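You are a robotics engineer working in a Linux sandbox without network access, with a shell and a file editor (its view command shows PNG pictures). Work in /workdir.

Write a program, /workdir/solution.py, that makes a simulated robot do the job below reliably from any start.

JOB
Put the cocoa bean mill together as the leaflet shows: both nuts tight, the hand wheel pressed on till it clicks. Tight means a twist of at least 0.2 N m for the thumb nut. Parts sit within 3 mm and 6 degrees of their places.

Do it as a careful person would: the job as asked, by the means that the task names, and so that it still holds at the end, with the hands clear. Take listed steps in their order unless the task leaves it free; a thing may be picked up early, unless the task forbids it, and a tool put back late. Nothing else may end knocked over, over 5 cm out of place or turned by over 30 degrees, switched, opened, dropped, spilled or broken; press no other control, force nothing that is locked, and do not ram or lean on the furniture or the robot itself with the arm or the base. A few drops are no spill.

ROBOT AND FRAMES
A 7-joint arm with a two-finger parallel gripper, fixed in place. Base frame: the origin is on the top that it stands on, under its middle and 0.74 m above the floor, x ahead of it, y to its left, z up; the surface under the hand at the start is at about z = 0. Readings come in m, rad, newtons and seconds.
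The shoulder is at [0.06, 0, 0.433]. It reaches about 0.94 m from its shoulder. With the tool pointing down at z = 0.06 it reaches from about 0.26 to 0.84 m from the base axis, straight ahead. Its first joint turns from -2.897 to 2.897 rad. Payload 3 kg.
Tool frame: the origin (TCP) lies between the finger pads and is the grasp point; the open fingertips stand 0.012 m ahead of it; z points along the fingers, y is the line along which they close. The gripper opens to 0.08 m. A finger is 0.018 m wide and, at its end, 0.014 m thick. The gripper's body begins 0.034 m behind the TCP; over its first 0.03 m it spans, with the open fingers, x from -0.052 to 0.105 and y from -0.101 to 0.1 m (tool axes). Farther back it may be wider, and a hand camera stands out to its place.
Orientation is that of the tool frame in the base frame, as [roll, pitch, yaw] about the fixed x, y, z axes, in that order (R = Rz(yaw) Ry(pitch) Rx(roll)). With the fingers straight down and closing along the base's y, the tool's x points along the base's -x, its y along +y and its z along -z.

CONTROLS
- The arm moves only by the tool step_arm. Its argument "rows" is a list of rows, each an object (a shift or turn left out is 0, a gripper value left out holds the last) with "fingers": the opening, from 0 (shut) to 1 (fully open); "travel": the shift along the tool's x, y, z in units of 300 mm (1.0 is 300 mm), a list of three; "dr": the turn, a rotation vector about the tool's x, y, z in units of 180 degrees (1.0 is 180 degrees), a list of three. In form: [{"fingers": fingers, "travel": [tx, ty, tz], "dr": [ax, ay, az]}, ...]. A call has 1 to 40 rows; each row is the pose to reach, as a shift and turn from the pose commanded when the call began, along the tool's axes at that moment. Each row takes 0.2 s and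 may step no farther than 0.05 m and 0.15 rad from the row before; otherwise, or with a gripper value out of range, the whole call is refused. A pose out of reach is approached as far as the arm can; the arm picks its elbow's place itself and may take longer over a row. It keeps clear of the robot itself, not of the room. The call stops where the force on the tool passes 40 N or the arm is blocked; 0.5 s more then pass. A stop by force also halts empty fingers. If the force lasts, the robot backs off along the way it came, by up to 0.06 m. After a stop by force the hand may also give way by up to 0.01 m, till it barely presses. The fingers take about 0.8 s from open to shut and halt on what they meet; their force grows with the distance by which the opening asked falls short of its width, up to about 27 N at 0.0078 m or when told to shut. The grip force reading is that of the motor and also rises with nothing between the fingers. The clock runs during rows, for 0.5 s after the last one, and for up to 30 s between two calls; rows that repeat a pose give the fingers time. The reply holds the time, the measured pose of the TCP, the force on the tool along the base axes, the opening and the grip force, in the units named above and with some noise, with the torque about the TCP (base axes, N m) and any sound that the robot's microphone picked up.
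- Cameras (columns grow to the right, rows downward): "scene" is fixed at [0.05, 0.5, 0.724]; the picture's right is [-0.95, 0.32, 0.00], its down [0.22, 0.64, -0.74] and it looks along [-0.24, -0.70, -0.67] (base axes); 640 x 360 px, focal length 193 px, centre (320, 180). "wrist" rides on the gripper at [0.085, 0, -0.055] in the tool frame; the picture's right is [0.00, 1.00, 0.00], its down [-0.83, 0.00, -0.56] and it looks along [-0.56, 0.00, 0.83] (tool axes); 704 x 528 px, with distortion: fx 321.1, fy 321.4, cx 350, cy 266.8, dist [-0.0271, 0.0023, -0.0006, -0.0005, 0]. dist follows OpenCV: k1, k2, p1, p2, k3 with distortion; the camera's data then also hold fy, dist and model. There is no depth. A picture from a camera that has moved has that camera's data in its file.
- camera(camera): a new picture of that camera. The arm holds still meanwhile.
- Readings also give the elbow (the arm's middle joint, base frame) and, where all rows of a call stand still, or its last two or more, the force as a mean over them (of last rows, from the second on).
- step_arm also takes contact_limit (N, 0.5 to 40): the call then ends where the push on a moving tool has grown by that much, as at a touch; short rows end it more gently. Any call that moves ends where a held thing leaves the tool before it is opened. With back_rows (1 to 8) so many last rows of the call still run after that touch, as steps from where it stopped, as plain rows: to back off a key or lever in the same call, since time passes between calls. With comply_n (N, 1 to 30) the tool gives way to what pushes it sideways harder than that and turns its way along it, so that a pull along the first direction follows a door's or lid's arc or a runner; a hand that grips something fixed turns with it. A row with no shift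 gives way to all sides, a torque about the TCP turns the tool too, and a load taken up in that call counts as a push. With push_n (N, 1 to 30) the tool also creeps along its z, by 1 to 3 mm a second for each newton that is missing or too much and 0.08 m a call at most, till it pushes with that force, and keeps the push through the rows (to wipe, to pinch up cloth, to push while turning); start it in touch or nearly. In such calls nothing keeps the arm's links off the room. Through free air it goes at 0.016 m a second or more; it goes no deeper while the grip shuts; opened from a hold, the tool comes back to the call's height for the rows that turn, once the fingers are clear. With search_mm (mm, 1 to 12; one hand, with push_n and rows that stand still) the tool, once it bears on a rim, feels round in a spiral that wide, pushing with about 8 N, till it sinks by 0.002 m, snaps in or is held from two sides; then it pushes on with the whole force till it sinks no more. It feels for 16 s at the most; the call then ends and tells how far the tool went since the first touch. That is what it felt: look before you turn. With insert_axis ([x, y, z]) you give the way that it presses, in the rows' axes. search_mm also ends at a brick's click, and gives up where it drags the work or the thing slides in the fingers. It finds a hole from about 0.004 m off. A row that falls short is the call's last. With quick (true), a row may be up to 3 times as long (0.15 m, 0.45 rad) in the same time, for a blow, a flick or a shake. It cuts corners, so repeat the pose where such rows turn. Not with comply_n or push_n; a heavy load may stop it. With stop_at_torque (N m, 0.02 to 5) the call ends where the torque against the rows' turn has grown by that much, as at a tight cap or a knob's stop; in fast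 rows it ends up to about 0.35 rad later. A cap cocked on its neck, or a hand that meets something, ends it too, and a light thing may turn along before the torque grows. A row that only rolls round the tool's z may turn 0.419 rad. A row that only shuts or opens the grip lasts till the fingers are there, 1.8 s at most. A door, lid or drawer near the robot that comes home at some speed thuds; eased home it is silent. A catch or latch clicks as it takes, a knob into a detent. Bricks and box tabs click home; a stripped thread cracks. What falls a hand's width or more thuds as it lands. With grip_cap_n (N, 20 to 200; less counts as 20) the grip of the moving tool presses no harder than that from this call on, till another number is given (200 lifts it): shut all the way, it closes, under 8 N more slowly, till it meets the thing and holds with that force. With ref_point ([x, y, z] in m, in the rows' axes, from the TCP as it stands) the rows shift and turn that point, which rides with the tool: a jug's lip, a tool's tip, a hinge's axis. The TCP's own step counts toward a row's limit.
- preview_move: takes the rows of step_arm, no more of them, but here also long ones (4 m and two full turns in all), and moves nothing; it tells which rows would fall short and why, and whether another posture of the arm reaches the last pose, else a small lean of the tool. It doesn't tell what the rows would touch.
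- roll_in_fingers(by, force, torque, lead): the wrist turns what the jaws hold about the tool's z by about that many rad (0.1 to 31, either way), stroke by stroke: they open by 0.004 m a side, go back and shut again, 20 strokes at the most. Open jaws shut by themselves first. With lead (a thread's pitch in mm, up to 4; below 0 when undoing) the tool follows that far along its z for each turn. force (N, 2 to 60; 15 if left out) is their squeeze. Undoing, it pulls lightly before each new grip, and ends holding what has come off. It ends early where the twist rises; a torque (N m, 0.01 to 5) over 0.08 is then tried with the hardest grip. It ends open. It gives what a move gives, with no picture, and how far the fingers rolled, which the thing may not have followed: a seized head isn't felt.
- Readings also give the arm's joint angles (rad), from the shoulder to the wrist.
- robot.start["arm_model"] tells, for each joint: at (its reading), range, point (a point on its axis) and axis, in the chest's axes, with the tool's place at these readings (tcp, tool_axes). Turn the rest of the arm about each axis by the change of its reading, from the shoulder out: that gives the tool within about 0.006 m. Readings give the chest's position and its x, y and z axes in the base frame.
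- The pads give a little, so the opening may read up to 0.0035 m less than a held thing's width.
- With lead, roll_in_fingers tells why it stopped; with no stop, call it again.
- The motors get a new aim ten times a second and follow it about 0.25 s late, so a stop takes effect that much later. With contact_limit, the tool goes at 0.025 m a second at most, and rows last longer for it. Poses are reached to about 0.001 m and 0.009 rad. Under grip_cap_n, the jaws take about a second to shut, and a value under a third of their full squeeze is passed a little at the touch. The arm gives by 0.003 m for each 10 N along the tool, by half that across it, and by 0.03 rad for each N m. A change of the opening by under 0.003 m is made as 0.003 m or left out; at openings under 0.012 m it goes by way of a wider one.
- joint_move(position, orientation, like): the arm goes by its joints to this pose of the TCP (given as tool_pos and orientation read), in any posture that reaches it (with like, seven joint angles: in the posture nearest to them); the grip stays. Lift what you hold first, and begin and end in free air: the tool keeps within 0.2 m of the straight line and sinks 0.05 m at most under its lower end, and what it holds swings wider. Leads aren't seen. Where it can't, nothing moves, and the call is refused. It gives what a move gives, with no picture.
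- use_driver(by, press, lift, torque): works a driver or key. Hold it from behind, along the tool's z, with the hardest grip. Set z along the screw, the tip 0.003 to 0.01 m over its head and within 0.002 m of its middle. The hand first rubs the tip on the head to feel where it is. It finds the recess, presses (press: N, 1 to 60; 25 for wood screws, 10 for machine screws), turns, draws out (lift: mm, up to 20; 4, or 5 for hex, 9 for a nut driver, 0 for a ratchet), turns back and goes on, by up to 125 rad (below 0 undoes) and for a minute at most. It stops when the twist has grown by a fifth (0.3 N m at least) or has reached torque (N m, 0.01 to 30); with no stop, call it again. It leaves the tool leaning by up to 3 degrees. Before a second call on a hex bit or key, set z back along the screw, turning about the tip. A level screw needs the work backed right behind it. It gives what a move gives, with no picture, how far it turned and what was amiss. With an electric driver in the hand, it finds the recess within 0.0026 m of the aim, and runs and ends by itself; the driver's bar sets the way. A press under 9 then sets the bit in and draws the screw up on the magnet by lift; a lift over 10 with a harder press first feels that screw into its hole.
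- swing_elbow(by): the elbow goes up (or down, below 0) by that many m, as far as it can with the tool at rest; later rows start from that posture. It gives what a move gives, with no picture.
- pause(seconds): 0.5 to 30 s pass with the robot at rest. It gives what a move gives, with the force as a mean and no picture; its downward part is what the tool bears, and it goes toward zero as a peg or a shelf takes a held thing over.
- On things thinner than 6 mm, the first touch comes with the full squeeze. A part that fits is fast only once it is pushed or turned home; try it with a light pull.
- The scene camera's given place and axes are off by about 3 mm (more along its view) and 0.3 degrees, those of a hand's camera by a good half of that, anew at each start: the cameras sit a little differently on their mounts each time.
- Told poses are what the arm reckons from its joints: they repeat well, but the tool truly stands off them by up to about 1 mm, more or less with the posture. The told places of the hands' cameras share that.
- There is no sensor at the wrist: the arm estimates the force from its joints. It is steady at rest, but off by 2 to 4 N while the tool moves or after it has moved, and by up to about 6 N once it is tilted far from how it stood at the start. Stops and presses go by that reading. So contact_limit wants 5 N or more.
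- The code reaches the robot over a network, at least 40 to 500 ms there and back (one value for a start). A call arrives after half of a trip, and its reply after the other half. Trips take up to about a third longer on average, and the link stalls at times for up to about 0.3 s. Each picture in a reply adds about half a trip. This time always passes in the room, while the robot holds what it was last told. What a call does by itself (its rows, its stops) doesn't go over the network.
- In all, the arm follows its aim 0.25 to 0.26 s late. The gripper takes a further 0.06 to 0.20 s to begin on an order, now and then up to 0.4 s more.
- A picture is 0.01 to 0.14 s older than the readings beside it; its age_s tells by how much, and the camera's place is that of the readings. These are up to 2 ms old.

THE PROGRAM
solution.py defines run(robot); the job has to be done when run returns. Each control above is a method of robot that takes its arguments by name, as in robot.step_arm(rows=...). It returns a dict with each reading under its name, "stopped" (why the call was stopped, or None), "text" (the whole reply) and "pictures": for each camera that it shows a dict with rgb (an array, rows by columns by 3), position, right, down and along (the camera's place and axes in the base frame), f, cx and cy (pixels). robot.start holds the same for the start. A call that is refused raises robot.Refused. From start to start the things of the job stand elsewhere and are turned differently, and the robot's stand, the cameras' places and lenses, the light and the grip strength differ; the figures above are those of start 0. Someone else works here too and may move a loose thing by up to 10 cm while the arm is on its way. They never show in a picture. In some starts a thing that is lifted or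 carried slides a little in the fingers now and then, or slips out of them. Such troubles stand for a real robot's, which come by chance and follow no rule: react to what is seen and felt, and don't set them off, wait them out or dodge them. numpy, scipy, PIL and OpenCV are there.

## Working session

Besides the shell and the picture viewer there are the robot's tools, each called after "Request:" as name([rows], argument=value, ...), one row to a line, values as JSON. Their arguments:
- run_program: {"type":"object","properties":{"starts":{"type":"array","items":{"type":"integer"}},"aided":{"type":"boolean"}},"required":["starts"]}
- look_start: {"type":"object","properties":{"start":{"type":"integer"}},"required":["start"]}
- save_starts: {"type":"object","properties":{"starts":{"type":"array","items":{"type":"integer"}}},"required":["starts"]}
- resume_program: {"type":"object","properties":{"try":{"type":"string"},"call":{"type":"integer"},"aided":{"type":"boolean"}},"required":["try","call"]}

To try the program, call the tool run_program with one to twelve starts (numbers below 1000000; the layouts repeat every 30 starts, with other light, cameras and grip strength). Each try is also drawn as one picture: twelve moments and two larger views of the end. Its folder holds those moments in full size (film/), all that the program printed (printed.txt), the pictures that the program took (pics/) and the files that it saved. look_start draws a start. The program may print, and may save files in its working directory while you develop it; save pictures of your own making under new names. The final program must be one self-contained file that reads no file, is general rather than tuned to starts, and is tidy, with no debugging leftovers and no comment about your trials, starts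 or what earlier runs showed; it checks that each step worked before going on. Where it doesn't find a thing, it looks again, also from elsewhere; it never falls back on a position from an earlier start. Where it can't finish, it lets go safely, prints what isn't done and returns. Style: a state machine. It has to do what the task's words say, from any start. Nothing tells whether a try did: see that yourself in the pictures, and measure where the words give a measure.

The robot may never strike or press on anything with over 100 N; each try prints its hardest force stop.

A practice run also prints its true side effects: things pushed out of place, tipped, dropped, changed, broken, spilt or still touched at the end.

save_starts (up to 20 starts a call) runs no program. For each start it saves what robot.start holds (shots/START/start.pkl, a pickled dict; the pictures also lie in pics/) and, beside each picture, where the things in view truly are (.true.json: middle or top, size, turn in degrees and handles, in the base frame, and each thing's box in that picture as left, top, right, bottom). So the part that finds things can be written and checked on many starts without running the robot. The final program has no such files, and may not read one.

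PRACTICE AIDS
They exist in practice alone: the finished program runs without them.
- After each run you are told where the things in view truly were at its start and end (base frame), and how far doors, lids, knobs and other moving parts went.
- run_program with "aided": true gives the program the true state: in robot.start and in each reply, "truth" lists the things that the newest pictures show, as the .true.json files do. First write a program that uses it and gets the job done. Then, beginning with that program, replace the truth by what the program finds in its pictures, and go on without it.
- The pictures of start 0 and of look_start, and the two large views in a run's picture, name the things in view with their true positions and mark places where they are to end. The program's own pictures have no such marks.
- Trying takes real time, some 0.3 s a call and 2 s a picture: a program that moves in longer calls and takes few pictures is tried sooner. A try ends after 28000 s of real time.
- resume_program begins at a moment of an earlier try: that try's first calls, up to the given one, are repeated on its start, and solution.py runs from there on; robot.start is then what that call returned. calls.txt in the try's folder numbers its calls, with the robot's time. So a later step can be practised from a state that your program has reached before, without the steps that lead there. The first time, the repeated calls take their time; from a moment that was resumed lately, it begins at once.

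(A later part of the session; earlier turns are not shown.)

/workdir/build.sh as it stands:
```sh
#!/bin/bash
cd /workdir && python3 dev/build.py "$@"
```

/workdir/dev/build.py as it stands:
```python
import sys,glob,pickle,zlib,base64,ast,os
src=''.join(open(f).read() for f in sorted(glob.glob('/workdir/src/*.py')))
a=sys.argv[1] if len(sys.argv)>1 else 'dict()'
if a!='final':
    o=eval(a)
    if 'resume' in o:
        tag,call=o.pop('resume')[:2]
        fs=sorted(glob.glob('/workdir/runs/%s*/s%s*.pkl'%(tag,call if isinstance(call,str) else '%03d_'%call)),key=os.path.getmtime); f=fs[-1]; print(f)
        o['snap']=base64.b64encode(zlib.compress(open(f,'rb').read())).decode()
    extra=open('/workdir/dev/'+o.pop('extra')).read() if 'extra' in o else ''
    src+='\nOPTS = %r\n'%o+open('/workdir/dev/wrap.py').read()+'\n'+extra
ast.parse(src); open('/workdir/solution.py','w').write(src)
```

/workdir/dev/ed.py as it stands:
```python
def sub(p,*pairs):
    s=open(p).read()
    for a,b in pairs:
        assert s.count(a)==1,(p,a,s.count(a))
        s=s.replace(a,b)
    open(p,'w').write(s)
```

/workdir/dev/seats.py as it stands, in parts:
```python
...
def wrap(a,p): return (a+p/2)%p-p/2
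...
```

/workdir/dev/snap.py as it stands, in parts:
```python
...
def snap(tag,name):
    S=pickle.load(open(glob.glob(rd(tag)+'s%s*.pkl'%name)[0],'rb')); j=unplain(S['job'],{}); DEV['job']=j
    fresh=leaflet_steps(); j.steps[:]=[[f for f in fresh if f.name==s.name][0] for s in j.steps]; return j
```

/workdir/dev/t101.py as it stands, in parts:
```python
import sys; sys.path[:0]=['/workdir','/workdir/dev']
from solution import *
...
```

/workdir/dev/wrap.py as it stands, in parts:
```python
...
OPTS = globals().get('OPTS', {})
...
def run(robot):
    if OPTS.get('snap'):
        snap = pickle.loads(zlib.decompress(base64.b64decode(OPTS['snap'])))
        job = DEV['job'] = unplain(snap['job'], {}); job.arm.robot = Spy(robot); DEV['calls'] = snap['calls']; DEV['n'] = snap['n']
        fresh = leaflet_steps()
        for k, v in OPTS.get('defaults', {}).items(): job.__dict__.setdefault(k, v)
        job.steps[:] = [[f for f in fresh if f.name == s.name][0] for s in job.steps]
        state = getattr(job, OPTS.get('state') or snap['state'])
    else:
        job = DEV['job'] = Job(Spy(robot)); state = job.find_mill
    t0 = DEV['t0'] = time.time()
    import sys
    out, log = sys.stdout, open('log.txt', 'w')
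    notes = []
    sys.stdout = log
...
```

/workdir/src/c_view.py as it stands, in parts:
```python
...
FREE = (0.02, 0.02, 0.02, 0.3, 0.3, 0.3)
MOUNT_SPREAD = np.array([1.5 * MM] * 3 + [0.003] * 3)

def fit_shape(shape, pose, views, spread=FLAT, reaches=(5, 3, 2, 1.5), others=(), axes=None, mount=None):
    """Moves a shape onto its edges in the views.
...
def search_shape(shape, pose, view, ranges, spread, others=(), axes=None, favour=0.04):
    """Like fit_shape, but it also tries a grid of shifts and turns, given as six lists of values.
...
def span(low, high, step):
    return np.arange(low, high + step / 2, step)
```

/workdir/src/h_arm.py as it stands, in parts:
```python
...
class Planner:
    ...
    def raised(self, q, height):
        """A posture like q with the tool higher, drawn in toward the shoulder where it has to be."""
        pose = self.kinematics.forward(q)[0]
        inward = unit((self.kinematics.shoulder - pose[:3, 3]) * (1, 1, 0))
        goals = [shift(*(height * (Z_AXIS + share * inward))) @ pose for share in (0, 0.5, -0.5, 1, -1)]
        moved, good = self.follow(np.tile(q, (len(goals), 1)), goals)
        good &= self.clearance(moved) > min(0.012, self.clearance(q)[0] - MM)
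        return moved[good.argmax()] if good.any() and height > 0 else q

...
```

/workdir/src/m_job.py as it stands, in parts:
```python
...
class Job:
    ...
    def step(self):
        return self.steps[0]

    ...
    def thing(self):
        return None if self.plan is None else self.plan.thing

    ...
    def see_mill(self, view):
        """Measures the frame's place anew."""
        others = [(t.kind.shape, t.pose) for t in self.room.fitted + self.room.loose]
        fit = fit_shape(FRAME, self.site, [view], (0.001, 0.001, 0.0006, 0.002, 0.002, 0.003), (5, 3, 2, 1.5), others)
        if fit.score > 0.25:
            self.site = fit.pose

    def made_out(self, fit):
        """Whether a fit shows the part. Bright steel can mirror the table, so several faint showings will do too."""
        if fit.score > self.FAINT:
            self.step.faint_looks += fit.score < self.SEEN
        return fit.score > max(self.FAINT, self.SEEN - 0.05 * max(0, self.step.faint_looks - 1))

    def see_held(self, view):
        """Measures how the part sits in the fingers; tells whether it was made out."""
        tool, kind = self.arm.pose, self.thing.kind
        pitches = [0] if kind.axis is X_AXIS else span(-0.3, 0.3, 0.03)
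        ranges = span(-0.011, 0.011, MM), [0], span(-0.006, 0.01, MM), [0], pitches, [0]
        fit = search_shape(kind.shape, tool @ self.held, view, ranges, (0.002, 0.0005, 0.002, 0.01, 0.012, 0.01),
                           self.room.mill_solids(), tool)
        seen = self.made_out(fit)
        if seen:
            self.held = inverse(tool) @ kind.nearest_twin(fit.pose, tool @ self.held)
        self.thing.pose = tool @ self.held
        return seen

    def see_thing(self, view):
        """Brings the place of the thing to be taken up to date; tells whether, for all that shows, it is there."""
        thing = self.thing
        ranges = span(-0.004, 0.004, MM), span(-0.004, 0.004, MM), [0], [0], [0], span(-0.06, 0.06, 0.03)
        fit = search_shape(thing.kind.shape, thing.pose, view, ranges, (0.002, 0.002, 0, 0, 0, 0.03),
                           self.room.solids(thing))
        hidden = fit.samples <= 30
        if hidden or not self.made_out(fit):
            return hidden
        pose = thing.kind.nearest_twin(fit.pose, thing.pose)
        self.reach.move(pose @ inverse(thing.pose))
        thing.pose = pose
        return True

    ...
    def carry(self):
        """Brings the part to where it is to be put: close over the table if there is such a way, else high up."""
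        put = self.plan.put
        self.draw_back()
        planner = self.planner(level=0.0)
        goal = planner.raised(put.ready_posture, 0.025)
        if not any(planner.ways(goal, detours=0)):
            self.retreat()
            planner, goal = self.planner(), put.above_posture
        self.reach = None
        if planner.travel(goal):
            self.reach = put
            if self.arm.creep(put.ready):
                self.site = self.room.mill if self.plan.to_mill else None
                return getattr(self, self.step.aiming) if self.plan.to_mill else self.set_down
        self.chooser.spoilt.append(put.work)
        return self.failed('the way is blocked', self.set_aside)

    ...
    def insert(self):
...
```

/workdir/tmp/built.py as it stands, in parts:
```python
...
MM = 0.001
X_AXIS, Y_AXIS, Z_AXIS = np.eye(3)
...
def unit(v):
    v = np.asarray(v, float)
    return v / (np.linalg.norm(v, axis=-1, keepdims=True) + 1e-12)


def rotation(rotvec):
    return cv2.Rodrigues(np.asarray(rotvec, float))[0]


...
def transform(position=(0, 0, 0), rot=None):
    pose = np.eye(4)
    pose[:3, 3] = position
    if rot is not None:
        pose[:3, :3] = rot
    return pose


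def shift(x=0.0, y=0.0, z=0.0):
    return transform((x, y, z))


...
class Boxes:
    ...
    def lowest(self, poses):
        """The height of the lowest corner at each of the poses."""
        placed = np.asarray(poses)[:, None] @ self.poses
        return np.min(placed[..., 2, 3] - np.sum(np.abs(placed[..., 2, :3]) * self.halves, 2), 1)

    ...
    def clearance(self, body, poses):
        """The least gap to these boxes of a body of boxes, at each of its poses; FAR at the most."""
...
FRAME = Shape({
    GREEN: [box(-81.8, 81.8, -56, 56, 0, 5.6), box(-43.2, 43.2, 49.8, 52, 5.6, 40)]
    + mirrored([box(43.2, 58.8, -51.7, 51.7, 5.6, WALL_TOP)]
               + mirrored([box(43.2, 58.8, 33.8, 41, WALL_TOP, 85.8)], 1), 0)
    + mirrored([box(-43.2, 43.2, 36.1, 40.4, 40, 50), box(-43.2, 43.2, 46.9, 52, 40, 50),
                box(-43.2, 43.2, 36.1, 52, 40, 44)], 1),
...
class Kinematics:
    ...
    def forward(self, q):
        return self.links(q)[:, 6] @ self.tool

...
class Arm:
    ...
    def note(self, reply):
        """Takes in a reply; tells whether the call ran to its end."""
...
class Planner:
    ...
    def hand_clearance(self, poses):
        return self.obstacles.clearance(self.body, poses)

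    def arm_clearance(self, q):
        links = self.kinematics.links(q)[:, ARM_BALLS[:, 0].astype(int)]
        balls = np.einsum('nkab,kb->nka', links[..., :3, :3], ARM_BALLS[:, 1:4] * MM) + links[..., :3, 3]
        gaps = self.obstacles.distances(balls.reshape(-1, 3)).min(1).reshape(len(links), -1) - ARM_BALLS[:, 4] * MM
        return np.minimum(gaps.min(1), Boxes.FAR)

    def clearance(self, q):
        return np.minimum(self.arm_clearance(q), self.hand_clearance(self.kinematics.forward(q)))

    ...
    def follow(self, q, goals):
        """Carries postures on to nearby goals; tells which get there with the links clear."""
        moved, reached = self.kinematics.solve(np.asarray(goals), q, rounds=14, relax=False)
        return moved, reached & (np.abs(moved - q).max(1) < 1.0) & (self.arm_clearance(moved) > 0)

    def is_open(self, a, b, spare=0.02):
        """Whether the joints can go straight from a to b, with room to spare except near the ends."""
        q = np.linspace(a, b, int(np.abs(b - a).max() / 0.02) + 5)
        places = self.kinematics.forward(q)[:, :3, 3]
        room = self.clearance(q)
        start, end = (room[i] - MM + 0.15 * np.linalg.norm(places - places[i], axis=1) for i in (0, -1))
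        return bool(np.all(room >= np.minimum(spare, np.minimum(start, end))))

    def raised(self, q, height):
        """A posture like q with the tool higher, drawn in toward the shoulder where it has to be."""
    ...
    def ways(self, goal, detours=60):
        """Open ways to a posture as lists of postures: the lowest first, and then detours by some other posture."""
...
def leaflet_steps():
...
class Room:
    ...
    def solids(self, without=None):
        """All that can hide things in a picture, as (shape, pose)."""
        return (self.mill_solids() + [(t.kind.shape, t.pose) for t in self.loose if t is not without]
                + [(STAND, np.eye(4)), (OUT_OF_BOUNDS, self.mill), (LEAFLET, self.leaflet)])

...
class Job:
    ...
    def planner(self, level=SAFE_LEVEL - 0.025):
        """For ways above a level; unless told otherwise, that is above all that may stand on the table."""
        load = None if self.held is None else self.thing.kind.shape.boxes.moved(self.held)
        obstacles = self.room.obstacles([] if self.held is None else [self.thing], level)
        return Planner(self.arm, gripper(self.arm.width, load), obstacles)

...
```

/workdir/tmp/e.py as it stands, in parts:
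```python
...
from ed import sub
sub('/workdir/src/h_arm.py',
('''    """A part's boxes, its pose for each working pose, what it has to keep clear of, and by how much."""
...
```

```bash
cd /workdir && python3 - <<'E'
import sys
sys.path.insert(0,'/workdir/dev')
from ed import sub
sub('src/m_job.py',('''    def made_out(self, fit):
        """Whether a fit shows the part. Bright steel can mirror the table, so several faint showings will do too."""
        if fit.score > self.FAINT:
            self.step.faint_looks += fit.score < self.SEEN
        return fit.score > max(self.FAINT, self.SEEN - 0.05 * max(0, self.step.faint_looks - 1))
''','''    def made_out(self, score):
        """Whether a fit with that score shows the part. As steel can mirror the table, several faint ones will do."""
        seen = score > max(self.FAINT, self.SEEN - 0.05 * self.step.faint_looks)
        self.step.faint_looks += self.FAINT < score < self.SEEN
        return seen
'''),
("seen = self.made_out(fit)\n","seen = self.made_out(fit.score)\n"),
('''        fit = fit_shape(FRAME, self.site, [view], (0.001, 0.001, 0.0006, 0.002, 0.002, 0.003), (5, 3, 2, 1.5), others)
''','''        fit = fit_shape(FRAME, self.site, [view], POSTURE_SPREAD, others=others)
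'''),
('''        thing = self.thing
        ranges = span(-0.004, 0.004, MM), span(-0.004, 0.004, MM), [0], [0], [0], span(-0.06, 0.06, 0.03)
        fit = search_shape(thing.kind.shape, thing.pose, view, ranges, (0.002, 0.002, 0, 0, 0, 0.03),
                           self.room.solids(thing))
        hidden = fit.samples <= 30
        if hidden or not self.made_out(fit):
''','''        thing, others = self.thing, self.room.solids(self.thing)
        ranges = span(-0.004, 0.004, MM), span(-0.004, 0.004, MM), [0], [0], [0], span(-0.06, 0.06, 0.03)
        fit = search_shape(thing.kind.shape, thing.pose, view, ranges, (0.002, 0.002, 0, 0, 0, 0.03), others)
        eased = fit_shape(thing.kind.shape, fit.pose, [view], POSTURE_SPREAD, others=others)
        hidden = fit.samples <= 30
        if hidden or not self.made_out(max(fit.score, eased.score)):
'''))
sub('src/c_view.py',("MOUNT_SPREAD = ","POSTURE_SPREAD = (0.001, 0.001, 0.0006, 0.002, 0.002, 0.003)\nMOUNT_SPREAD = "))
sub('dev/wrap.py',("        fresh = leaflet_steps()\n","        fresh = leaflet_steps()\n        if OPTS.get('renote'): job.arm.held_width = None; job.arm.note(robot.start)\n"))
E
grep -n "^\[choose\] hand wheel" runs/027_start103/log.txt; ls runs/027_start103 | grep choose | tr '\n' ' '
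```

```text
397:[choose] hand wheel t=794 #281 real 787 
s024_choose.pkl s049_choose.pkl s076_choose.pkl s102_choose.pkl s128_choose.pkl s154_choose.pkl s181_choose.pkl s215_choose.pkl s250_choose.pkl s281_choose.pkl s308_choose.pkl s334_choose.pkl s354_choose.pkl s393_choose.pkl 
```

```bash
cd /workdir && ./build.sh "dict(verbose=1, limit=2400, resume=('027_start103','281_choose'), renote=1)"
```

```text
/workdir/runs/027_start103/s281_choose.pkl
```

Request:
resume_program(try="026_start103", call=350, aided=true)

```text
start 103: the program ran to its end; ended at 1226 s after 157 calls; force stops 0; side effects: none; picture: runs/028_start103/film.png
truly, at the start (base frame, m): brass bearing block middle [0.149, 0.583, 0.009], turned 86.0 degrees; clamp bar middle [0.375, 0.195, 0.006], turned -66.0 degrees; brass bearing block middle [0.372, 0.74, 0.009], turned 179.0 degrees; clamp bar middle [0.072, 0.434, 0.006], turned -35.0 degrees; drive roller middle [0.326, 0.59, 0.027], turned -167.0 degrees; idle roller middle [0.388, 0.614, 0.027], turned -167.0 degrees; bean hopper middle [0.433, 0.026, 0.054], turned 105.0 degrees; nib pan middle [0.219, 0.043, 0.015], turned 53.0 degrees; thumb nut middle [0.252, 0.494, 0.008], turned -16.0 degrees; thumb nut middle [0.154, 0.231, 0.008], turned -50.0 degrees; hand wheel middle [0.274, 0.218, 0.015], turned -101.0 degrees
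truly, at the end (base frame, m): brass bearing block middle [0.268, 0.421, 0.071], turned 90.0 degrees; clamp bar middle [0.268, 0.319, 0.086], turned -90.0 degrees; brass bearing block middle [0.268, 0.319, 0.071], turned -90.0 degrees; clamp bar middle [0.268, 0.421, 0.086], turned -90.0 degrees; drive roller middle [0.249, 0.362, 0.074], turned -180.0 degrees; idle roller middle [0.287, 0.371, 0.074], turned 180.0 degrees; bean hopper middle [0.268, 0.37, 0.098], turned 90.0 degrees; nib pan middle [0.258, 0.371, 0.021], turned -90.0 degrees; thumb nut middle [0.268, 0.421, 0.099], turned 34.0 degrees; thumb nut middle [0.268, 0.319, 0.099], turned -153.0 degrees; hand wheel middle [0.249, 0.292, 0.074], turned -180.0 degrees; roller rest middle [0.355, 0.606, 0.015], turned -77.0 degrees; leaflet middle [0.574, 0.413, 0.133], turned -88.0 degrees
[mislay] hand wheel t=914 #285 real 4 the part is not where it was
[set_aside] nib pan t=1106 #387 real 176 the way is blocked
[set_aside] nib pan t=1106 #387 real 178 the way is blocked
[finish]  t=1225 #438 real 280
```

```bash
cd /workdir/dev && export OMP_NUM_THREADS=1 OPENBLAS_NUM_THREADS=1 && cat snap.py; grep -E "plan|found" ../runs/028_start103/log.txt | cut -c1-170; ls ../runs/027_start103 | grep -E "s34"
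```

```text
from show import *
exec(open('/workdir/dev/wrap.py').read().split('class Spy')[0].replace("np.set_printoptions(suppress=True, precision=1, linewidth=200)",""))
class Spy: pass
def snap(tag,name):
    S=pickle.load(open(glob.glob(rd(tag)+'s%s*.pkl'%name)[0],'rb')); j=unplain(S['job'],{}); DEV['job']=j
    fresh=leaflet_steps(); j.steps[:]=[[f for f in fresh if f.name==s.name][0] for s in j.steps]; return j
   plan hand wheel at [151.7   5.3   0. ] tilt 0 w58 o70 lean 45 cost 1.3 -> mill [ 86.  -18.3  74.6] lean 52 cost 1.3
   found hand wheel at [102.3  62.5  11. ] up [-0.06, -0.11, -0.99]
   plan hand wheel at [104.9  63.2  32. ] tilt 173 w24 o36 lean 30 cost 19.4 -> PARK [-188.2 -120.4   37.6] lean 65 cost 17.7
   plan hand wheel at [-188.4 -120.5   28.7] tilt 90 w58 o70 lean 30 cost 3.0 -> mill [ 95.4 -14.9  78. ] lean 52 cost 1.0
   plan bean hopper at [344.1 165.2   0. ] tilt 0 w12 o24 lean 10 cost 0.6 -> mill [  0.   0. 149.] lean 10 cost 0.3
   plan nib pan at [320.5 -57.7   0. ] tilt 0 w17 o29 lean 20 cost 3.2 -> mill [   0.  -119.5   27.6] lean 20 cost 2.9
   plan nib pan at [318.6 -60.3   0. ] tilt 0 w17 o29 lean 10 cost 3.0 -> mill [   0.  -119.5   27.6] lean 10 cost 3.6
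s342_pick.pkl
s344_carry.pkl
s346_carry.pkl
s346_set_aside.pkl
s348_set_down.pkl
```

```bash
cd /workdir/dev && export OMP_NUM_THREADS=1 OPENBLAS_NUM_THREADS=1 && cat > blk.py <<'E'
from snap import *
j0=snap('027_103','344_carry'); j=snap('027_103','346_set_aside')
put=j0.plan.put
P=j.planner(); q=j.arm.q; g=put.above_posture
np.set_printoptions(precision=3)
print(q,g,P.kinematics.low,P.kinematics.high)
print('clear',P.arm_clearance(q),P.hand_clearance(P.kinematics.forward(q)),P.clearance(g), j.arm.pose)
for h in (0,0.04,0.09,0.16,0.26):
    r=P.raised(q,h); d=P.raised(g,h); print(h,r,P.is_open(q,r,0.008),P.clearance(r),'|',d,P.is_open(d,g,0.008))
pose=P.kinematics.forward(q)[0]
for h in (0.02,0.04,0.09):
    inward = unit((P.kinematics.shoulder - pose[:3, 3]) * (1, 1, 0))
    goals = [shift(*(h * (Z_AXIS + share * inward))) @ pose for share in (0, 0.5, -0.5, 1, -1,-2)]
    m,good=P.follow(np.tile(q,(6,1)),goals); print(h,good,P.clearance(m),np.abs(m-q).max(1))
print(len(list(P.ways(g,200))))
E
python3 blk.py
```

```text
[ 0.168  0.485 -0.447  2.604 -2.473 -0.532 -0.302] [ 0.519  0.426  0.931  2.641 -1.373  0.698 -3.598] [-2.812 -1.678 -2.812  0.53  -2.812 -0.526 -3.598] [2.812 1.678 2.812 2.98  2.812 3.074 2.027]
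clear [0.04] [0.018] [0.017] [[ 0.766 -0.579 -0.28   0.267]
 [-0.544 -0.815  0.197  0.007]
 [-0.342  0.001 -0.94   0.145]
 [ 0.     0.     0.     1.   ]]
0 [ 0.168  0.485 -0.447  2.604 -2.473 -0.532 -0.302] True [0.018] | [ 0.519  0.426  0.931  2.641 -1.373  0.698 -3.598] True
0.04 [ 0.168  0.485 -0.447  2.604 -2.473 -0.532 -0.302] True [0.018] | [-0.079  0.775  1.493  2.785 -1.503  1.116 -3.598] True
0.09 [ 0.168  0.485 -0.447  2.604 -2.473 -0.532 -0.302] True [0.018] | [ 0.519  0.426  0.931  2.641 -1.373  0.698 -3.598] True
0.16 [ 0.168  0.485 -0.447  2.604 -2.473 -0.532 -0.302] True [0.018] | [ 0.519  0.426  0.931  2.641 -1.373  0.698 -3.598] True
0.26 [ 0.168  0.485 -0.447  2.604 -2.473 -0.532 -0.302] True [0.018] | [ 0.519  0.426  0.931  2.641 -1.373  0.698 -3.598] True
0.02 [ True  True False  True False False] [ 0.018  0.008  0.027 -0.002  0.036  0.035] [0.328 0.193 0.401 0.096 0.411 0.43 ]
0.04 [False False False  True False False] [ 0.015 -0.003  0.033 -0.022  0.04   0.038] [0.394 0.371 0.415 0.224 0.434 0.467]
0.09 [False False False False False False] [ 0.009 -0.033  0.04  -0.076  0.04   0.04 ] [0.407 0.399 0.452 1.017 0.488 0.543]
0
```

```bash
cd /workdir && export OMP_NUM_THREADS=1 OPENBLAS_NUM_THREADS=1 && python3 - <<'E'
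import sys
sys.path.insert(0,'/workdir/dev')
from ed import sub
sub('src/h_arm.py',('''        """A posture like q with the tool higher, drawn in toward the shoulder where it has to be."""
        pose = self.kinematics.forward(q)[0]
        inward = unit((self.kinematics.shoulder - pose[:3, 3]) * (1, 1, 0))
        goals = [shift(*(height * (Z_AXIS + share * inward))) @ pose for share in (0, 0.5, -0.5, 1, -1)]
''','''        """A posture like q with the tool higher; where it has to, it also goes in or out, or tilts."""
        pose = self.kinematics.forward(q)[0]
        inward = unit((self.kinematics.shoulder - pose[:3, 3]) * (1, 1, 0))
        attitudes = [rotation(tilt * np.cross(inward, Z_AXIS)) @ pose[:3, :3] for tilt in (0, 0.25, -0.25)]
        goals = [transform(pose[:3, 3] + height * (Z_AXIS + share * inward), attitude)
                 for attitude in attitudes for share in (0, 0.5, -0.5, 1, -1)]
'''))
sub('src/m_job.py',("        self.chooser.spoilt.append(put.work)\n","        self.chooser.spoilt += [self.plan.take.work, put.work]\n"))
E
cd dev; python3 blk.py | tail -9
```

```text
0 [ 0.168  0.485 -0.447  2.604 -2.473 -0.532 -0.302] True [0.018] | [ 0.519  0.426  0.931  2.641 -1.373  0.698 -3.598] True
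0.04 [ 0.036  0.166 -0.437  2.813 -2.428 -0.381 -0.5  ] True [0.019] | [-0.079  0.775  1.493  2.785 -1.503  1.116 -3.598] True
0.09 [ 0.282 -0.015 -0.575  2.774 -2.764 -0.507 -0.043] True [0.019] | [ 1.476 -0.236 -0.01   2.969 -1.243  0.363 -3.598] False
0.16 [ 0.168  0.485 -0.447  2.604 -2.473 -0.532 -0.302] True [0.018] | [ 0.519  0.426  0.931  2.641 -1.373  0.698 -3.598] True
0.26 [ 0.168  0.485 -0.447  2.604 -2.473 -0.532 -0.302] True [0.018] | [ 0.519  0.426  0.931  2.641 -1.373  0.698 -3.598] True
0.02 [ True  True False  True False False] [ 0.018  0.008  0.027 -0.002  0.036  0.035] [0.328 0.193 0.401 0.096 0.411 0.43 ]
0.04 [False False False  True False False] [ 0.015 -0.003  0.033 -0.022  0.04   0.038] [0.394 0.371 0.415 0.224 0.434 0.467]
0.09 [False False False False False False] [ 0.009 -0.033  0.04  -0.076  0.04   0.04 ] [0.407 0.399 0.452 1.017 0.488 0.543]
1
```

```bash
cd /workdir/dev && export OMP_NUM_THREADS=1 OPENBLAS_NUM_THREADS=1 && cat >> blk.py <<'E'
start=q; goal=g
heights = (0, 0.04, 0.09, 0.16, 0.26)
ups = [x for x in (P.raised(start, h) for h in heights) if P.is_open(start, x, 0.008)]
downs = [x for x in (P.raised(goal, h) for h in heights) if P.is_open(x, goal, 0.008)]
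middle, chance = (start + goal) / 2, np.random.default_rng(0)
high = np.r_[middle[0], -0.1, 0, 2.1, 0, 1.0, middle[6]]
o=[]
for share in np.linspace(0.05, 1, 60):
    via = middle + min(1, 2 * share) * (high - middle) + 0.6 * share * chance.normal(size=7)
    via = np.clip(via, P.kinematics.low, P.kinematics.high)
    o.append((P.clearance(via)[0]>0.02, any(P.is_open(x,via) for x in ups), any(P.is_open(via,x) for x in downs)))
print(np.array(o,int).T)
for x in np.linspace(ups[2],high,12): print(P.kinematics.forward(x)[0][:3,3],P.clearance(x),P.body.lowest(P.kinematics.forward(x)))
E
python3 blk.py | tail -16
```

```text
1
[[0 0 0 0 0 0 0 0 0 0 1 0 0 1 1 0 1 1 0 1 1 1 1 1 1 1 1 1 1 0 0 0 0 0 0 1 1 1 0 1 1 1 1 0 0 1 0 0 0 1 0 1 1 1 0 1 1 1 0 0]
 [1 1 1 1 1 1 0 1 1 0 1 1 0 1 1 0 0 1 1 1 1 1 1 1 1 1 1 1 1 0 0 1 0 1 0 1 1 1 0 0 0 0 1 1 0 0 0 0 1 1 0 0 0 0 0 0 1 1 0 0]
 [0 0 0 0 0 0 0 0 0 0 0 0 0 0 0 0 0 0 0 0 0 0 0 0 0 0 0 0 0 0 0 1 0 1 0 1 0 0 0 0 0 0 0 1 0 0 0 0 1 0 0 0 0 1 0 0 0 0 0 0]]
[0.267 0.008 0.235] [0.019] [0.188]
[0.347 0.028 0.241] [0.04] [0.171]
[0.424 0.042 0.26 ] [0.04] [0.172]
[0.493 0.048 0.289] [0.04] [0.189]
[0.549 0.05  0.323] [0.04] [0.216]
[0.591 0.049 0.359] [0.04] [0.247]
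[0.618 0.05  0.391] [0.028] [0.278]
[0.631 0.055 0.416] [0.007] [0.306]
[0.632 0.069 0.436] [-0.003] [0.33]
[0.623 0.095 0.45 ] [-0.001] [0.353]
[0.605 0.134 0.462] [0.012] [0.379]
[0.578 0.185 0.478] [0.033] [0.412]
```

```bash
cd /workdir && ./build.sh "dict(verbose=1, limit=2400)"
```

```text
(no output)
```

Request:
run_program(starts=[123,124,125,126,127,128,129,130,131,132,133,134], aided=true)

```text
start 123: the program ran to its end; ended at 988 s after 423 calls; force stops 0; side effects: none; picture: runs/029_start123/film.png
truly, at the start (base frame, m): brass bearing block middle [0.51, 0.41, 0.009], turned -79.0 degrees; clamp bar middle [0.256, 0.415, 0.006], turned 35.0 degrees; brass bearing block middle [0.475, 0.064, 0.009], turned -8.0 degrees; clamp bar middle [0.259, 0.025, 0.006], turned 129.0 degrees; drive roller middle [0.245, 0.256, 0.027], turned -97.0 degrees; idle roller middle [0.243, 0.323, 0.027], turned -97.0 degrees; bean hopper middle [0.841, 0.388, 0.054], turned -150.0 degrees; nib pan middle [0.387, 0.403, 0.015], turned 98.0 degrees; thumb nut middle [0.682, 0.357, 0.008], turned 85.0 degrees; thumb nut middle [0.53, 0.125, 0.008], turned 18.0 degrees; hand wheel middle [0.643, 0.241, 0.015], turned 138.0 degrees; roller rest middle [0.239, 0.289, 0.015], turned -7.0 degrees; leaflet middle [0.5, 0.583, 0.133], turned -3.0 degrees
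truly, at the end (base frame, m): clamp bar middle [0.429, 0.268, 0.086], turned -1.0 degrees; brass bearing block middle [0.429, 0.268, 0.071], turned 180.0 degrees; clamp bar middle [0.531, 0.267, 0.086], turned 180.0 degrees; drive roller middle [0.489, 0.249, 0.074], turned -90.0 degrees; idle roller middle [0.481, 0.287, 0.074], turned -90.0 degrees; bean hopper middle [0.48, 0.268, 0.098], turned 0.0 degrees; nib pan middle [0.48, 0.258, 0.021], turned 0.0 degrees; thumb nut middle [0.531, 0.268, 0.099], turned 72.0 degrees; thumb nut middle [0.429, 0.268, 0.099], turned 13.0 degrees; hand wheel middle [0.558, 0.249, 0.074], turned -90.0 degrees; roller rest middle [0.239, 0.289, 0.015], turned -7.0 degrees; leaflet middle [0.5, 0.583, 0.133], turned -3.0 degrees
[mislay] right bearing block t=147 #82 real 166 the part slipped from the fingers
[mislay] bean hopper t=806 #325 real 853 the part is not where it was
[finish]  t=988 #423 real 1032

start 124: the program ran to its end; ended at 1036 s after 422 calls; force stops 0; side effects: none; picture: runs/029_start124/film.png
truly, at the start (base frame, m): brass bearing block middle [0.437, 0.225, 0.009], turned 156.0 degrees; clamp bar middle [0.105, 0.552, 0.006], turned -28.0 degrees; brass bearing block middle [0.259, 0.515, 0.009], turned 65.0 degrees; clamp bar middle [0.34, 0.545, 0.006], turned 60.0 degrees; drive roller middle [0.256, 0.706, 0.027], turned 172.0 degrees; idle roller middle [0.323, 0.706, 0.027], turned 172.0 degrees; bean hopper middle [0.313, -0.052, 0.054], turned 65.0 degrees; nib pan middle [0.397, 0.103, 0.015], turned -59.0 degrees; thumb nut middle [0.427, 0.389, 0.008], turned -75.0 degrees; thumb nut middle [0.161, 0.214, 0.008], turned -30.0 degrees; hand wheel middle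 [0.238, 0.236, 0.015], turned -121.0 degrees; leaflet middle [0.594, 0.39, 0.133], turned -91.0 degrees; class nib bowl middle [0.588, -0.2, 0.035], turned -90.0 degrees
truly, at the end (base frame, m): clamp bar middle [0.268, 0.422, 0.086], turned -90.0 degrees; brass bearing block middle [0.268, 0.421, 0.071], turned -89.0 degrees; clamp bar middle [0.268, 0.318, 0.086], turned 90.0 degrees; drive roller middle [0.25, 0.362, 0.074], turned -180.0 degrees; idle roller middle [0.287, 0.37, 0.074], turned -180.0 degrees; bean hopper middle [0.268, 0.369, 0.098], turned 90.0 degrees; nib pan middle [0.258, 0.371, 0.021], turned -90.0 degrees; thumb nut middle [0.268, 0.421, 0.099], turned -84.0 degrees; thumb nut middle [0.268, 0.319, 0.099], turned 108.0 degrees; hand wheel middle [0.25, 0.292, 0.074], turned -180.0 degrees; roller rest middle [0.289, 0.71, 0.015], turned -98.0 degrees; leaflet middle [0.594, 0.39, 0.133], turned -91.0 degrees
[finish]  t=1036 #422 real 1120

start 125: the program ran to its end; ended at 1141 s after 442 calls; force stops 0; side effects: none; picture: runs/029_start125/film.png
truly, at the start (base frame, m): brass bearing block middle [0.135, 0.672, 0.009], turned 39.0 degrees; clamp bar middle [0.153, 0.437, 0.006], turned -169.0 degrees; brass bearing block middle [0.355, 0.602, 0.009], turned -7.0 degrees; clamp bar middle [0.225, 0.64, 0.006], turned -76.0 degrees; drive roller middle [0.233, 0.747, 0.027], turned -165.0 degrees; idle roller middle [0.295, 0.772, 0.027], turned -165.0 degrees; bean hopper middle [0.351, 0.367, 0.054], turned -62.0 degrees; nib pan middle [0.042, 0.391, 0.015], turned -158.0 degrees; thumb nut middle [0.19, 0.224, 0.008], turned 156.0 degrees; thumb nut middle [0.175, 0.091, 0.008], turned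 -113.0 degrees; hand wheel middle [0.349, 0.11, 0.015], turned 95.0 degrees; leaflet middle [0.581, 0.575, 0.133], turned -91.0 degrees
truly, at the end (base frame, m): clamp bar middle [0.268, 0.419, 0.086], turned 89.0 degrees; brass bearing block middle [0.268, 0.522, 0.071], turned -90.0 degrees; clamp bar middle [0.268, 0.522, 0.086], turned -94.0 degrees; drive roller middle [0.249, 0.462, 0.074], turned -179.0 degrees; idle roller middle [0.286, 0.469, 0.074], turned 180.0 degrees; bean hopper middle [0.268, 0.47, 0.098], turned 90.0 degrees; nib pan middle [0.257, 0.469, 0.021], turned -90.0 degrees; thumb nut middle [0.268, 0.521, 0.099], turned -115.0 degrees; thumb nut middle [0.268, 0.419, 0.099], turned -117.0 degrees; hand wheel middle [0.249, 0.393, 0.074], turned -179.0 degrees; roller rest middle [0.262, 0.764, 0.015], turned -75.0 degrees; leaflet middle [0.581, 0.575, 0.133], turned -91.0 degrees
[finish]  t=1141 #442 real 1218

start 126: the program ran to its end; ended at 973 s after 402 calls; force stops 0; side effects: none; picture: runs/029_start126/film.png
truly, at the start (base frame, m): brass bearing block middle [0.353, 0.166, 0.009], turned -73.0 degrees; clamp bar middle [0.256, 0.3, 0.006], turned 34.0 degrees; brass bearing block middle [0.402, 0.095, 0.009], turned 46.0 degrees; clamp bar middle [0.319, 0.259, 0.006], turned -12.0 degrees; drive roller middle [0.134, 0.278, 0.027], turned -112.0 degrees; idle roller middle [0.151, 0.343, 0.027], turned -112.0 degrees; bean hopper middle [0.745, 0.367, 0.054], turned 31.0 degrees; nib pan middle [0.609, 0.095, 0.015], turned 27.0 degrees; thumb nut middle [0.367, 0.411, 0.008], turned -166.0 degrees; thumb nut middle [0.4, 0.34, 0.008], turned 78.0 degrees; hand wheel middle [0.63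, 0.24, 0.015], turned -16.0 degrees; leaflet middle [0.468, 0.559, 0.133], turned 0.0 degrees
truly, at the end (base frame, m): clamp bar middle [0.429, 0.268, 0.086], turned 0.0 degrees; brass bearing block middle [0.429, 0.268, 0.071], turned 180.0 degrees; clamp bar middle [0.531, 0.267, 0.086], turned -180.0 degrees; drive roller middle [0.488, 0.249, 0.074], turned 90.0 degrees; idle roller middle [0.481, 0.287, 0.074], turned -90.0 degrees; bean hopper middle [0.48, 0.268, 0.098], turned 0.0 degrees; nib pan middle [0.479, 0.258, 0.021], turned 0.0 degrees; thumb nut middle [0.429, 0.268, 0.099], turned 171.0 degrees; thumb nut middle [0.531, 0.268, 0.099], turned 137.0 degrees; hand wheel middle [0.558, 0.249, 0.074], turned -90.0 degrees; roller rest middle [0.138, 0.311, 0.015], turned -22.0 degrees; leaflet middle [0.468, 0.559, 0.133], turned 0.0 degrees
[mislay] right bearing block t=107 #60 real 129 the part is not where it was
[finish]  t=973 #402 real 999

start 127: the program ran to its end; ended at 1258 s after 567 calls; force stops 0; side effects: none; picture: runs/029_start127/film.png
truly, at the start (base frame, m): brass bearing block middle [0.358, 0.124, 0.009], turned 166.0 degrees; clamp bar middle [0.368, 0.443, 0.006], turned -74.0 degrees; brass bearing block middle [0.345, 0.212, 0.009], turned 87.0 degrees; clamp bar middle [0.348, 0.352, 0.006], turned 25.0 degrees; drive roller middle [0.201, 0.251, 0.027], turned -124.0 degrees; idle roller middle [0.23, 0.311, 0.027], turned -124.0 degrees; bean hopper middle [0.697, 0.172, 0.054], turned -73.0 degrees; nib pan middle [0.572, 0.398, 0.015], turned 17.0 degrees; thumb nut middle [0.445, 0.129, 0.008], turned 115.0 degrees; thumb nut middle [0.589, 0.178, 0.008], turned 15.0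 degrees; hand wheel middle [0.736, 0.305, 0.015], turned 152.0 degrees; roller rest middle [0.212, 0.283, 0.015], turned -34.0 degrees; leaflet middle [0.504, 0.582, 0.133], turned 1.0 degrees
truly, at the end (base frame, m): clamp bar middle [0.532, 0.268, 0.086], turned 0.0 degrees; brass bearing block middle [0.429, 0.268, 0.071], turned -179.0 degrees; clamp bar middle [0.43, 0.267, 0.086], turned 180.0 degrees; drive roller middle [0.489, 0.249, 0.074], turned 90.0 degrees; idle roller middle [0.48, 0.287, 0.074], turned -90.0 degrees; bean hopper middle [0.48, 0.268, 0.098], turned 0.0 degrees; nib pan middle [0.48, 0.258, 0.021], turned 0.0 degrees; thumb nut middle [0.429, 0.268, 0.099], turned 106.0 degrees; thumb nut middle [0.531, 0.268, 0.099], turned -46.0 degrees; hand wheel middle [0.558, 0.25, 0.074], turned 90.0 degrees; roller rest middle [0.212, 0.283, 0.015], turned -34.0 degrees; leaflet middle [0.504, 0.582, 0.133], turned 1.0 degrees
[mislay] right bearing block t=112 #63 real 115 the part slipped from the fingers
[mislay] right bearing block t=157 #87 real 157 the part slipped from the fingers
[mislay] right bearing block t=206 #114 real 199 the part slipped from the fingers
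[back_off] left clamp bar t=431 #254 real 452 the fingers missed the part
[mislay] nib pan t=1126 #498 real 1155 the part slipped from the fingers
[finish]  t=1258 #567 real 1278

start 128: the program ran to its end; ended at 946 s after 376 calls; force stops 0; side effects: none; picture: runs/029_start128/film.png
truly, at the start (base frame, m): brass bearing block middle [0.317, 0.178, 0.009], turned 14.0 degrees; clamp bar middle [0.497, 0.415, 0.006], turned -153.0 degrees; brass bearing block middle [0.243, 0.292, 0.009], turned -77.0 degrees; clamp bar middle [0.29, 0.382, 0.006], turned 120.0 degrees; drive roller middle [0.059, 0.296, 0.027], turned -121.0 degrees; idle roller middle [0.085, 0.357, 0.027], turned -121.0 degrees; bean hopper middle [0.897, 0.235, 0.054], turned 98.0 degrees; nib pan middle [0.761, 0.442, 0.015], turned 71.0 degrees; thumb nut middle [0.707, 0.33, 0.008], turned -70.0 degrees; thumb nut middle [0.271, 0.144, 0.008], turned 86.0 degrees; hand wheel middle [0.414, 0.147, 0.015], turned 17.0 degrees; leaflet middle [0.45, 0.581, 0.133], turned -3.0 degrees; roller rest middle [0.068, 0.328, 0.015], turned -31.0 degrees
truly, at the end (base frame, m): brass bearing block middle [0.481, 0.268, 0.071], turned 180.0 degrees; clamp bar middle [0.379, 0.268, 0.086], turned 179.0 degrees; brass bearing block middle [0.379, 0.268, 0.071], turned -180.0 degrees; clamp bar middle [0.481, 0.268, 0.086], turned 0.0 degrees; drive roller middle [0.439, 0.249, 0.074], turned 90.0 degrees; idle roller middle [0.43, 0.286, 0.074], turned 90.0 degrees; bean hopper middle [0.43, 0.267, 0.098], turned -180.0 degrees; nib pan middle [0.429, 0.258, 0.021], turned 0.0 degrees; thumb nut middle [0.379, 0.268, 0.099], turned -65.0 degrees; thumb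 nut middle [0.481, 0.268, 0.099], turned -141.0 degrees; hand wheel middle [0.508, 0.249, 0.074], turned -90.0 degrees; leaflet middle [0.45, 0.581, 0.133], turned -3.0 degrees; roller rest middle [0.068, 0.328, 0.015], turned -31.0 degrees
[finish]  t=946 #376 real 972

start 129: the program ran to its end; ended at 1056 s after 414 calls; force stops 0; side effects: none; picture: runs/029_start129/film.png
truly, at the start (base frame, m): brass bearing block middle [0.378, 0.238, 0.009], turned 169.0 degrees; clamp bar middle [0.584, 0.198, 0.006], turned -55.0 degrees; brass bearing block middle [0.526, 0.269, 0.009], turned -155.0 degrees; clamp bar middle [0.55, 0.04, 0.006], turned -45.0 degrees; drive roller middle [0.62, 0.495, 0.027], turned 105.0 degrees; idle roller middle [0.645, 0.434, 0.027], turned 105.0 degrees; bean hopper middle [0.281, -0.227, 0.054], turned 25.0 degrees; nib pan middle [0.393, -0.092, 0.015], turned 132.0 degrees; thumb nut middle [0.624, 0.151, 0.008], turned -106.0 degrees; thumb nut middle [0.369, 0.021, 0.008], turned -94.0 degrees; hand wheel middle [0.336, 0.313, 0.015], turned -32.0 degrees
truly, at the end (base frame, m): brass bearing block middle [0.415, 0.107, 0.071], turned -135.0 degrees; clamp bar middle [0.488, 0.179, 0.086], turned -135.0 degrees; brass bearing block middle [0.487, 0.18, 0.071], turned 45.0 degrees; clamp bar middle [0.415, 0.107, 0.086], turned -135.0 degrees; drive roller middle [0.432, 0.151, 0.074], turned 135.0 degrees; idle roller middle [0.464, 0.13, 0.074], turned 135.0 degrees; bean hopper middle [0.451, 0.142, 0.098], turned 45.0 degrees; nib pan middle [0.445, 0.151, 0.021], turned -135.0 degrees; thumb nut middle [0.487, 0.179, 0.099], turned -100.0 degrees; thumb nut middle [0.415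, 0.107, 0.099], turned -155.0 degrees; hand wheel middle [0.383, 0.101, 0.074], turned -45.0 degrees; roller rest middle [0.637, 0.466, 0.015], turned -165.0 degrees; leaflet middle [0.72, 0.009, 0.133], turned -130.0 degrees
[mislay] right clamp bar t=341 #190 real 372 the part slipped from the fingers
[finish]  t=1056 #414 real 1078

start 130: the program ran to its end; ended at 1272 s after 482 calls; force stops 0; side effects: none; picture: runs/029_start130/film.png
truly, at the start (base frame, m): brass bearing block middle [0.337, 0.21, 0.009], turned 167.0 degrees; clamp bar middle [0.374, 0.114, 0.006], turned -57.0 degrees; brass bearing block middle [0.489, -0.112, 0.009], turned 91.0 degrees; clamp bar middle [0.468, 0.121, 0.006], turned -23.0 degrees; drive roller middle [0.637, 0.204, 0.027], turned 139.0 degrees; idle roller middle [0.692, 0.168, 0.027], turned 139.0 degrees; bean hopper middle [0.316, -0.167, 0.054], turned 127.0 degrees; nib pan middle [0.116, -0.345, 0.015], turned -75.0 degrees; thumb nut middle [0.042, -0.246, 0.008], turned 73.0 degrees; thumb nut middle [0.195, -0.028, 0.008], turned -47.0 degrees; hand wheel middle [0.286, 0.115, 0.015], turned 127.0 degrees
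truly, at the end (base frame, m): brass bearing block middle [0.417, 0.038, 0.071], turned 45.0 degrees; clamp bar middle [0.344, -0.035, 0.086], turned -135.0 degrees; brass bearing block middle [0.344, -0.034, 0.071], turned 45.0 degrees; clamp bar middle [0.417, 0.037, 0.086], turned 45.0 degrees; drive roller middle [0.362, 0.009, 0.074], turned 135.0 degrees; idle roller middle [0.394, -0.011, 0.074], turned 135.0 degrees; bean hopper middle [0.381, 0.002, 0.098], turned 45.0 degrees; nib pan middle [0.374, 0.009, 0.021], turned -135.0 degrees; thumb nut middle [0.416, 0.037, 0.099], turned 30.0 degrees; thumb nut middle [0.344, -0.035, 0.099], turned 174.0 degrees; hand wheel middle [0.312, -0.04, 0.074], turned -45.0 degrees; roller rest middle [0.667, 0.19, 0.015], turned -131.0 degrees; leaflet middle [0.602, -0.229, 0.133], turned -131.0 degrees
[back_out] right clamp bar t=386 #201 real 421 the part does not go in
[back_out] right clamp bar t=410 #212 real 450 the part does not go in
[back_out] right clamp bar t=433 #223 real 479 the part does not go in
[finish]  t=1272 #479 real 1313

start 131: the program ran to its end; ended at 1029 s after 428 calls; force stops 0; side effects: none; picture: runs/029_start131/film.png
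truly, at the start (base frame, m): brass bearing block middle [0.671, 0.262, 0.009], turned 129.0 degrees; clamp bar middle [0.152, 0.228, 0.006], turned -5.0 degrees; brass bearing block middle [0.271, 0.249, 0.009], turned -130.0 degrees; clamp bar middle [0.345, 0.327, 0.006], turned -61.0 degrees; drive roller middle [0.283, -0.003, 0.027], turned -72.0 degrees; idle roller middle [0.254, 0.057, 0.027], turned -72.0 degrees; bean hopper middle [0.824, 0.423, 0.054], turned -108.0 degrees; nib pan middle [0.599, 0.477, 0.015], turned -84.0 degrees; thumb nut middle [0.45, 0.074, 0.008], turned 4.0 degrees; thumb nut middle [0.377, 0.199, 0.008], turned -104.0 degrees; hand wheel middle [0.534, 0.358, 0.015], turned 108.0 degrees
truly, at the end (base frame, m): brass bearing block middle [0.432, 0.245, 0.071], turned 46.0 degrees; clamp bar middle [0.504, 0.318, 0.086], turned 45.0 degrees; brass bearing block middle [0.505, 0.318, 0.071], turned -135.0 degrees; clamp bar middle [0.432, 0.246, 0.086], turned -135.0 degrees; drive roller middle [0.487, 0.275, 0.074], turned -45.0 degrees; idle roller middle [0.454, 0.295, 0.074], turned 135.0 degrees; bean hopper middle [0.468, 0.281, 0.098], turned 45.0 degrees; nib pan middle [0.475, 0.274, 0.021], turned 45.0 degrees; thumb nut middle [0.432, 0.245, 0.099], turned 3.0 degrees; thumb nut middle [0.504, 0.317, 0.099], turned -176.0 degrees; hand wheel middle [0.537, 0.324, 0.074], turned -45.0 degrees; leaflet middle [0.246, 0.526, 0.133], turned 47.0 degrees; roller rest middle [0.265, 0.026, 0.015], turned 18.0 degrees
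[set_aside] idle roller t=211 #128 real 241 the way is blocked
[set_aside] idle roller t=216 #133 real 248 the way is blocked
[finish]  t=1029 #428 real 1069

start 132: the program ran to its end; ended at 854 s after 350 calls; force stops 0; side effects: none; picture: runs/029_start132/film.png
truly, at the start (base frame, m): brass bearing block middle [0.355, 0.172, 0.009], turned 102.0 degrees; clamp bar middle [0.382, 0.344, 0.006], turned 4.0 degrees; brass bearing block middle [0.33, 0.3, 0.009], turned -141.0 degrees; clamp bar middle [0.633, 0.205, 0.006], turned 5.0 degrees; drive roller middle [0.308, -0.021, 0.027], turned -23.0 degrees; idle roller middle [0.244, -0.003, 0.027], turned -23.0 degrees; bean hopper middle [0.718, 0.57, 0.054], turned -152.0 degrees; nib pan middle [0.528, 0.522, 0.015], turned 12.0 degrees; thumb nut middle [0.691, 0.139, 0.008], turned -69.0 degrees; thumb nut middle [0.755, 0.301, 0.008], turned -37.0 degrees; hand wheel middle [0.679, 0.393, 0.015], turned 172.0 degrees; leaflet middle [0.202, 0.478, 0.133], turned 42.0 degrees
truly, at the end (base frame, m): brass bearing block middle [0.504, 0.318, 0.071], turned 45.0 degrees; clamp bar middle [0.504, 0.318, 0.086], turned 45.0 degrees; brass bearing block middle [0.432, 0.245, 0.071], turned -135.0 degrees; clamp bar middle [0.431, 0.246, 0.086], turned 45.0 degrees; drive roller middle [0.487, 0.274, 0.074], turned -45.0 degrees; idle roller middle [0.455, 0.294, 0.074], turned 135.0 degrees; bean hopper middle [0.468, 0.282, 0.098], turned 45.0 degrees; nib pan middle [0.475, 0.274, 0.021], turned 45.0 degrees; thumb nut middle [0.432, 0.246, 0.099], turned -75.0 degrees; thumb nut middle [0.504, 0.318, 0.099], turned -40.0 degrees; hand wheel middle [0.536,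 0.324, 0.074], turned 135.0 degrees; leaflet middle [0.202, 0.478, 0.133], turned 42.0 degrees; roller rest middle [0.275, -0.017, 0.015], turned 67.0 degrees
[finish]  t=854 #350 real 892

start 133: the program ran to its end; ended at 593 s after 354 calls; force stops 0; side effects: none; picture: runs/029_start133/film.png
truly, at the start (base frame, m): brass bearing block middle [0.149, 0.583, 0.009], turned 86.0 degrees; clamp bar middle [0.375, 0.195, 0.006], turned -66.0 degrees; brass bearing block middle [0.372, 0.74, 0.009], turned 179.0 degrees; clamp bar middle [0.072, 0.434, 0.006], turned -35.0 degrees; drive roller middle [0.326, 0.59, 0.027], turned -167.0 degrees; idle roller middle [0.388, 0.614, 0.027], turned -167.0 degrees; bean hopper middle [0.433, 0.026, 0.054], turned 105.0 degrees; nib pan middle [0.219, 0.043, 0.015], turned 53.0 degrees; thumb nut middle [0.252, 0.494, 0.008], turned -16.0 degrees; thumb nut middle [0.154, 0.231, 0.008], turned -50.0 degrees; hand wheel middle [0.274, 0.218, 0.015], turned -101.0 degrees; roller rest middle [0.355, 0.606, 0.015], turned -77.0 degrees; leaflet middle [0.574, 0.413, 0.133], turned -88.0 degrees
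truly, at the end (base frame, m): brass bearing block middle [0.268, 0.421, 0.071], turned 90.0 degrees; clamp bar middle [0.375, 0.195, 0.006], turned -66.0 degrees; brass bearing block middle [0.269, 0.319, 0.071], turned -90.0 degrees; clamp bar middle [0.072, 0.434, 0.006], turned -35.0 degrees; drive roller middle [0.326, 0.59, 0.027], turned -167.0 degrees; idle roller middle [0.388, 0.614, 0.027], turned -167.0 degrees; bean hopper middle [0.433, 0.026, 0.054], turned 105.0 degrees; nib pan middle [0.219, 0.043, 0.015], turned 53.0 degrees; thumb nut middle [0.252, 0.494, 0.008], turned -16.0 degrees; thumb nut middle [0.154, 0.231, 0.008], turned -50.0 degrees; hand wheel middle [0.274, 0.218, 0.015], turned -101.0 degrees
[back_off] right bearing block t=116 #69 real 110 the fingers met something
[mislay] right bearing block t=158 #96 real 148 the part slipped from the fingers
[choose] drive roller t=413 #244 real 405 no drive roller was found
[choose] drive roller t=505 #299 real 483 no drive roller was found
[choose] drive roller t=593 #354 real 561 no drive roller was found
[give_up] drive roller t=593 #354 real 561

start 134: the program ran to its end; ended at 1035 s after 398 calls; force stops 0; side effects: none; picture: runs/029_start134/film.png
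truly, at the start (base frame, m): brass bearing block middle [0.806, -0.379, 0.009], turned 63.0 degrees; clamp bar middle [0.635, -0.167, 0.006], turned -119.0 degrees; brass bearing block middle [0.781, -0.093, 0.009], turned -7.0 degrees; clamp bar middle [0.672, -0.337, 0.006], turned -100.0 degrees; drive roller middle [0.791, -0.22, 0.027], turned 88.0 degrees; idle roller middle [0.798, -0.286, 0.027], turned 88.0 degrees; bean hopper middle [0.276, -0.078, 0.054], turned -72.0 degrees; nib pan middle [0.15, -0.277, 0.015], turned -162.0 degrees; thumb nut middle [0.497, -0.376, 0.008], turned -83.0 degrees; hand wheel middle [0.51, -0.081, 0.015], turned 158.0 degrees; leaflet middle [0.53, -0.574, 0.133], turned -177.0 degrees
truly, at the end (base frame, m): clamp bar middle [0.522, -0.268, 0.086], turned 180.0 degrees; brass bearing block middle [0.522, -0.267, 0.071], turned 0.0 degrees; clamp bar middle [0.419, -0.267, 0.086], turned -180.0 degrees; drive roller middle [0.462, -0.249, 0.074], turned 90.0 degrees; idle roller middle [0.471, -0.287, 0.074], turned 90.0 degrees; bean hopper middle [0.471, -0.267, 0.098], turned 0.0 degrees; nib pan middle [0.469, -0.258, 0.021], turned -180.0 degrees; thumb nut middle [0.419, -0.268, 0.099], turned -96.0 degrees; thumb nut middle [0.521, -0.268, 0.099], turned 71.0 degrees; hand wheel middle [0.393, -0.249, 0.074], turned 90.0 degrees; roller rest middle [0.799, -0.252, 0.015], turned 178.0 degrees; leaflet middle [0.53, -0.574, 0.133], turned -177.0 degrees
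[finish]  t=1034 #398 real 1031
```

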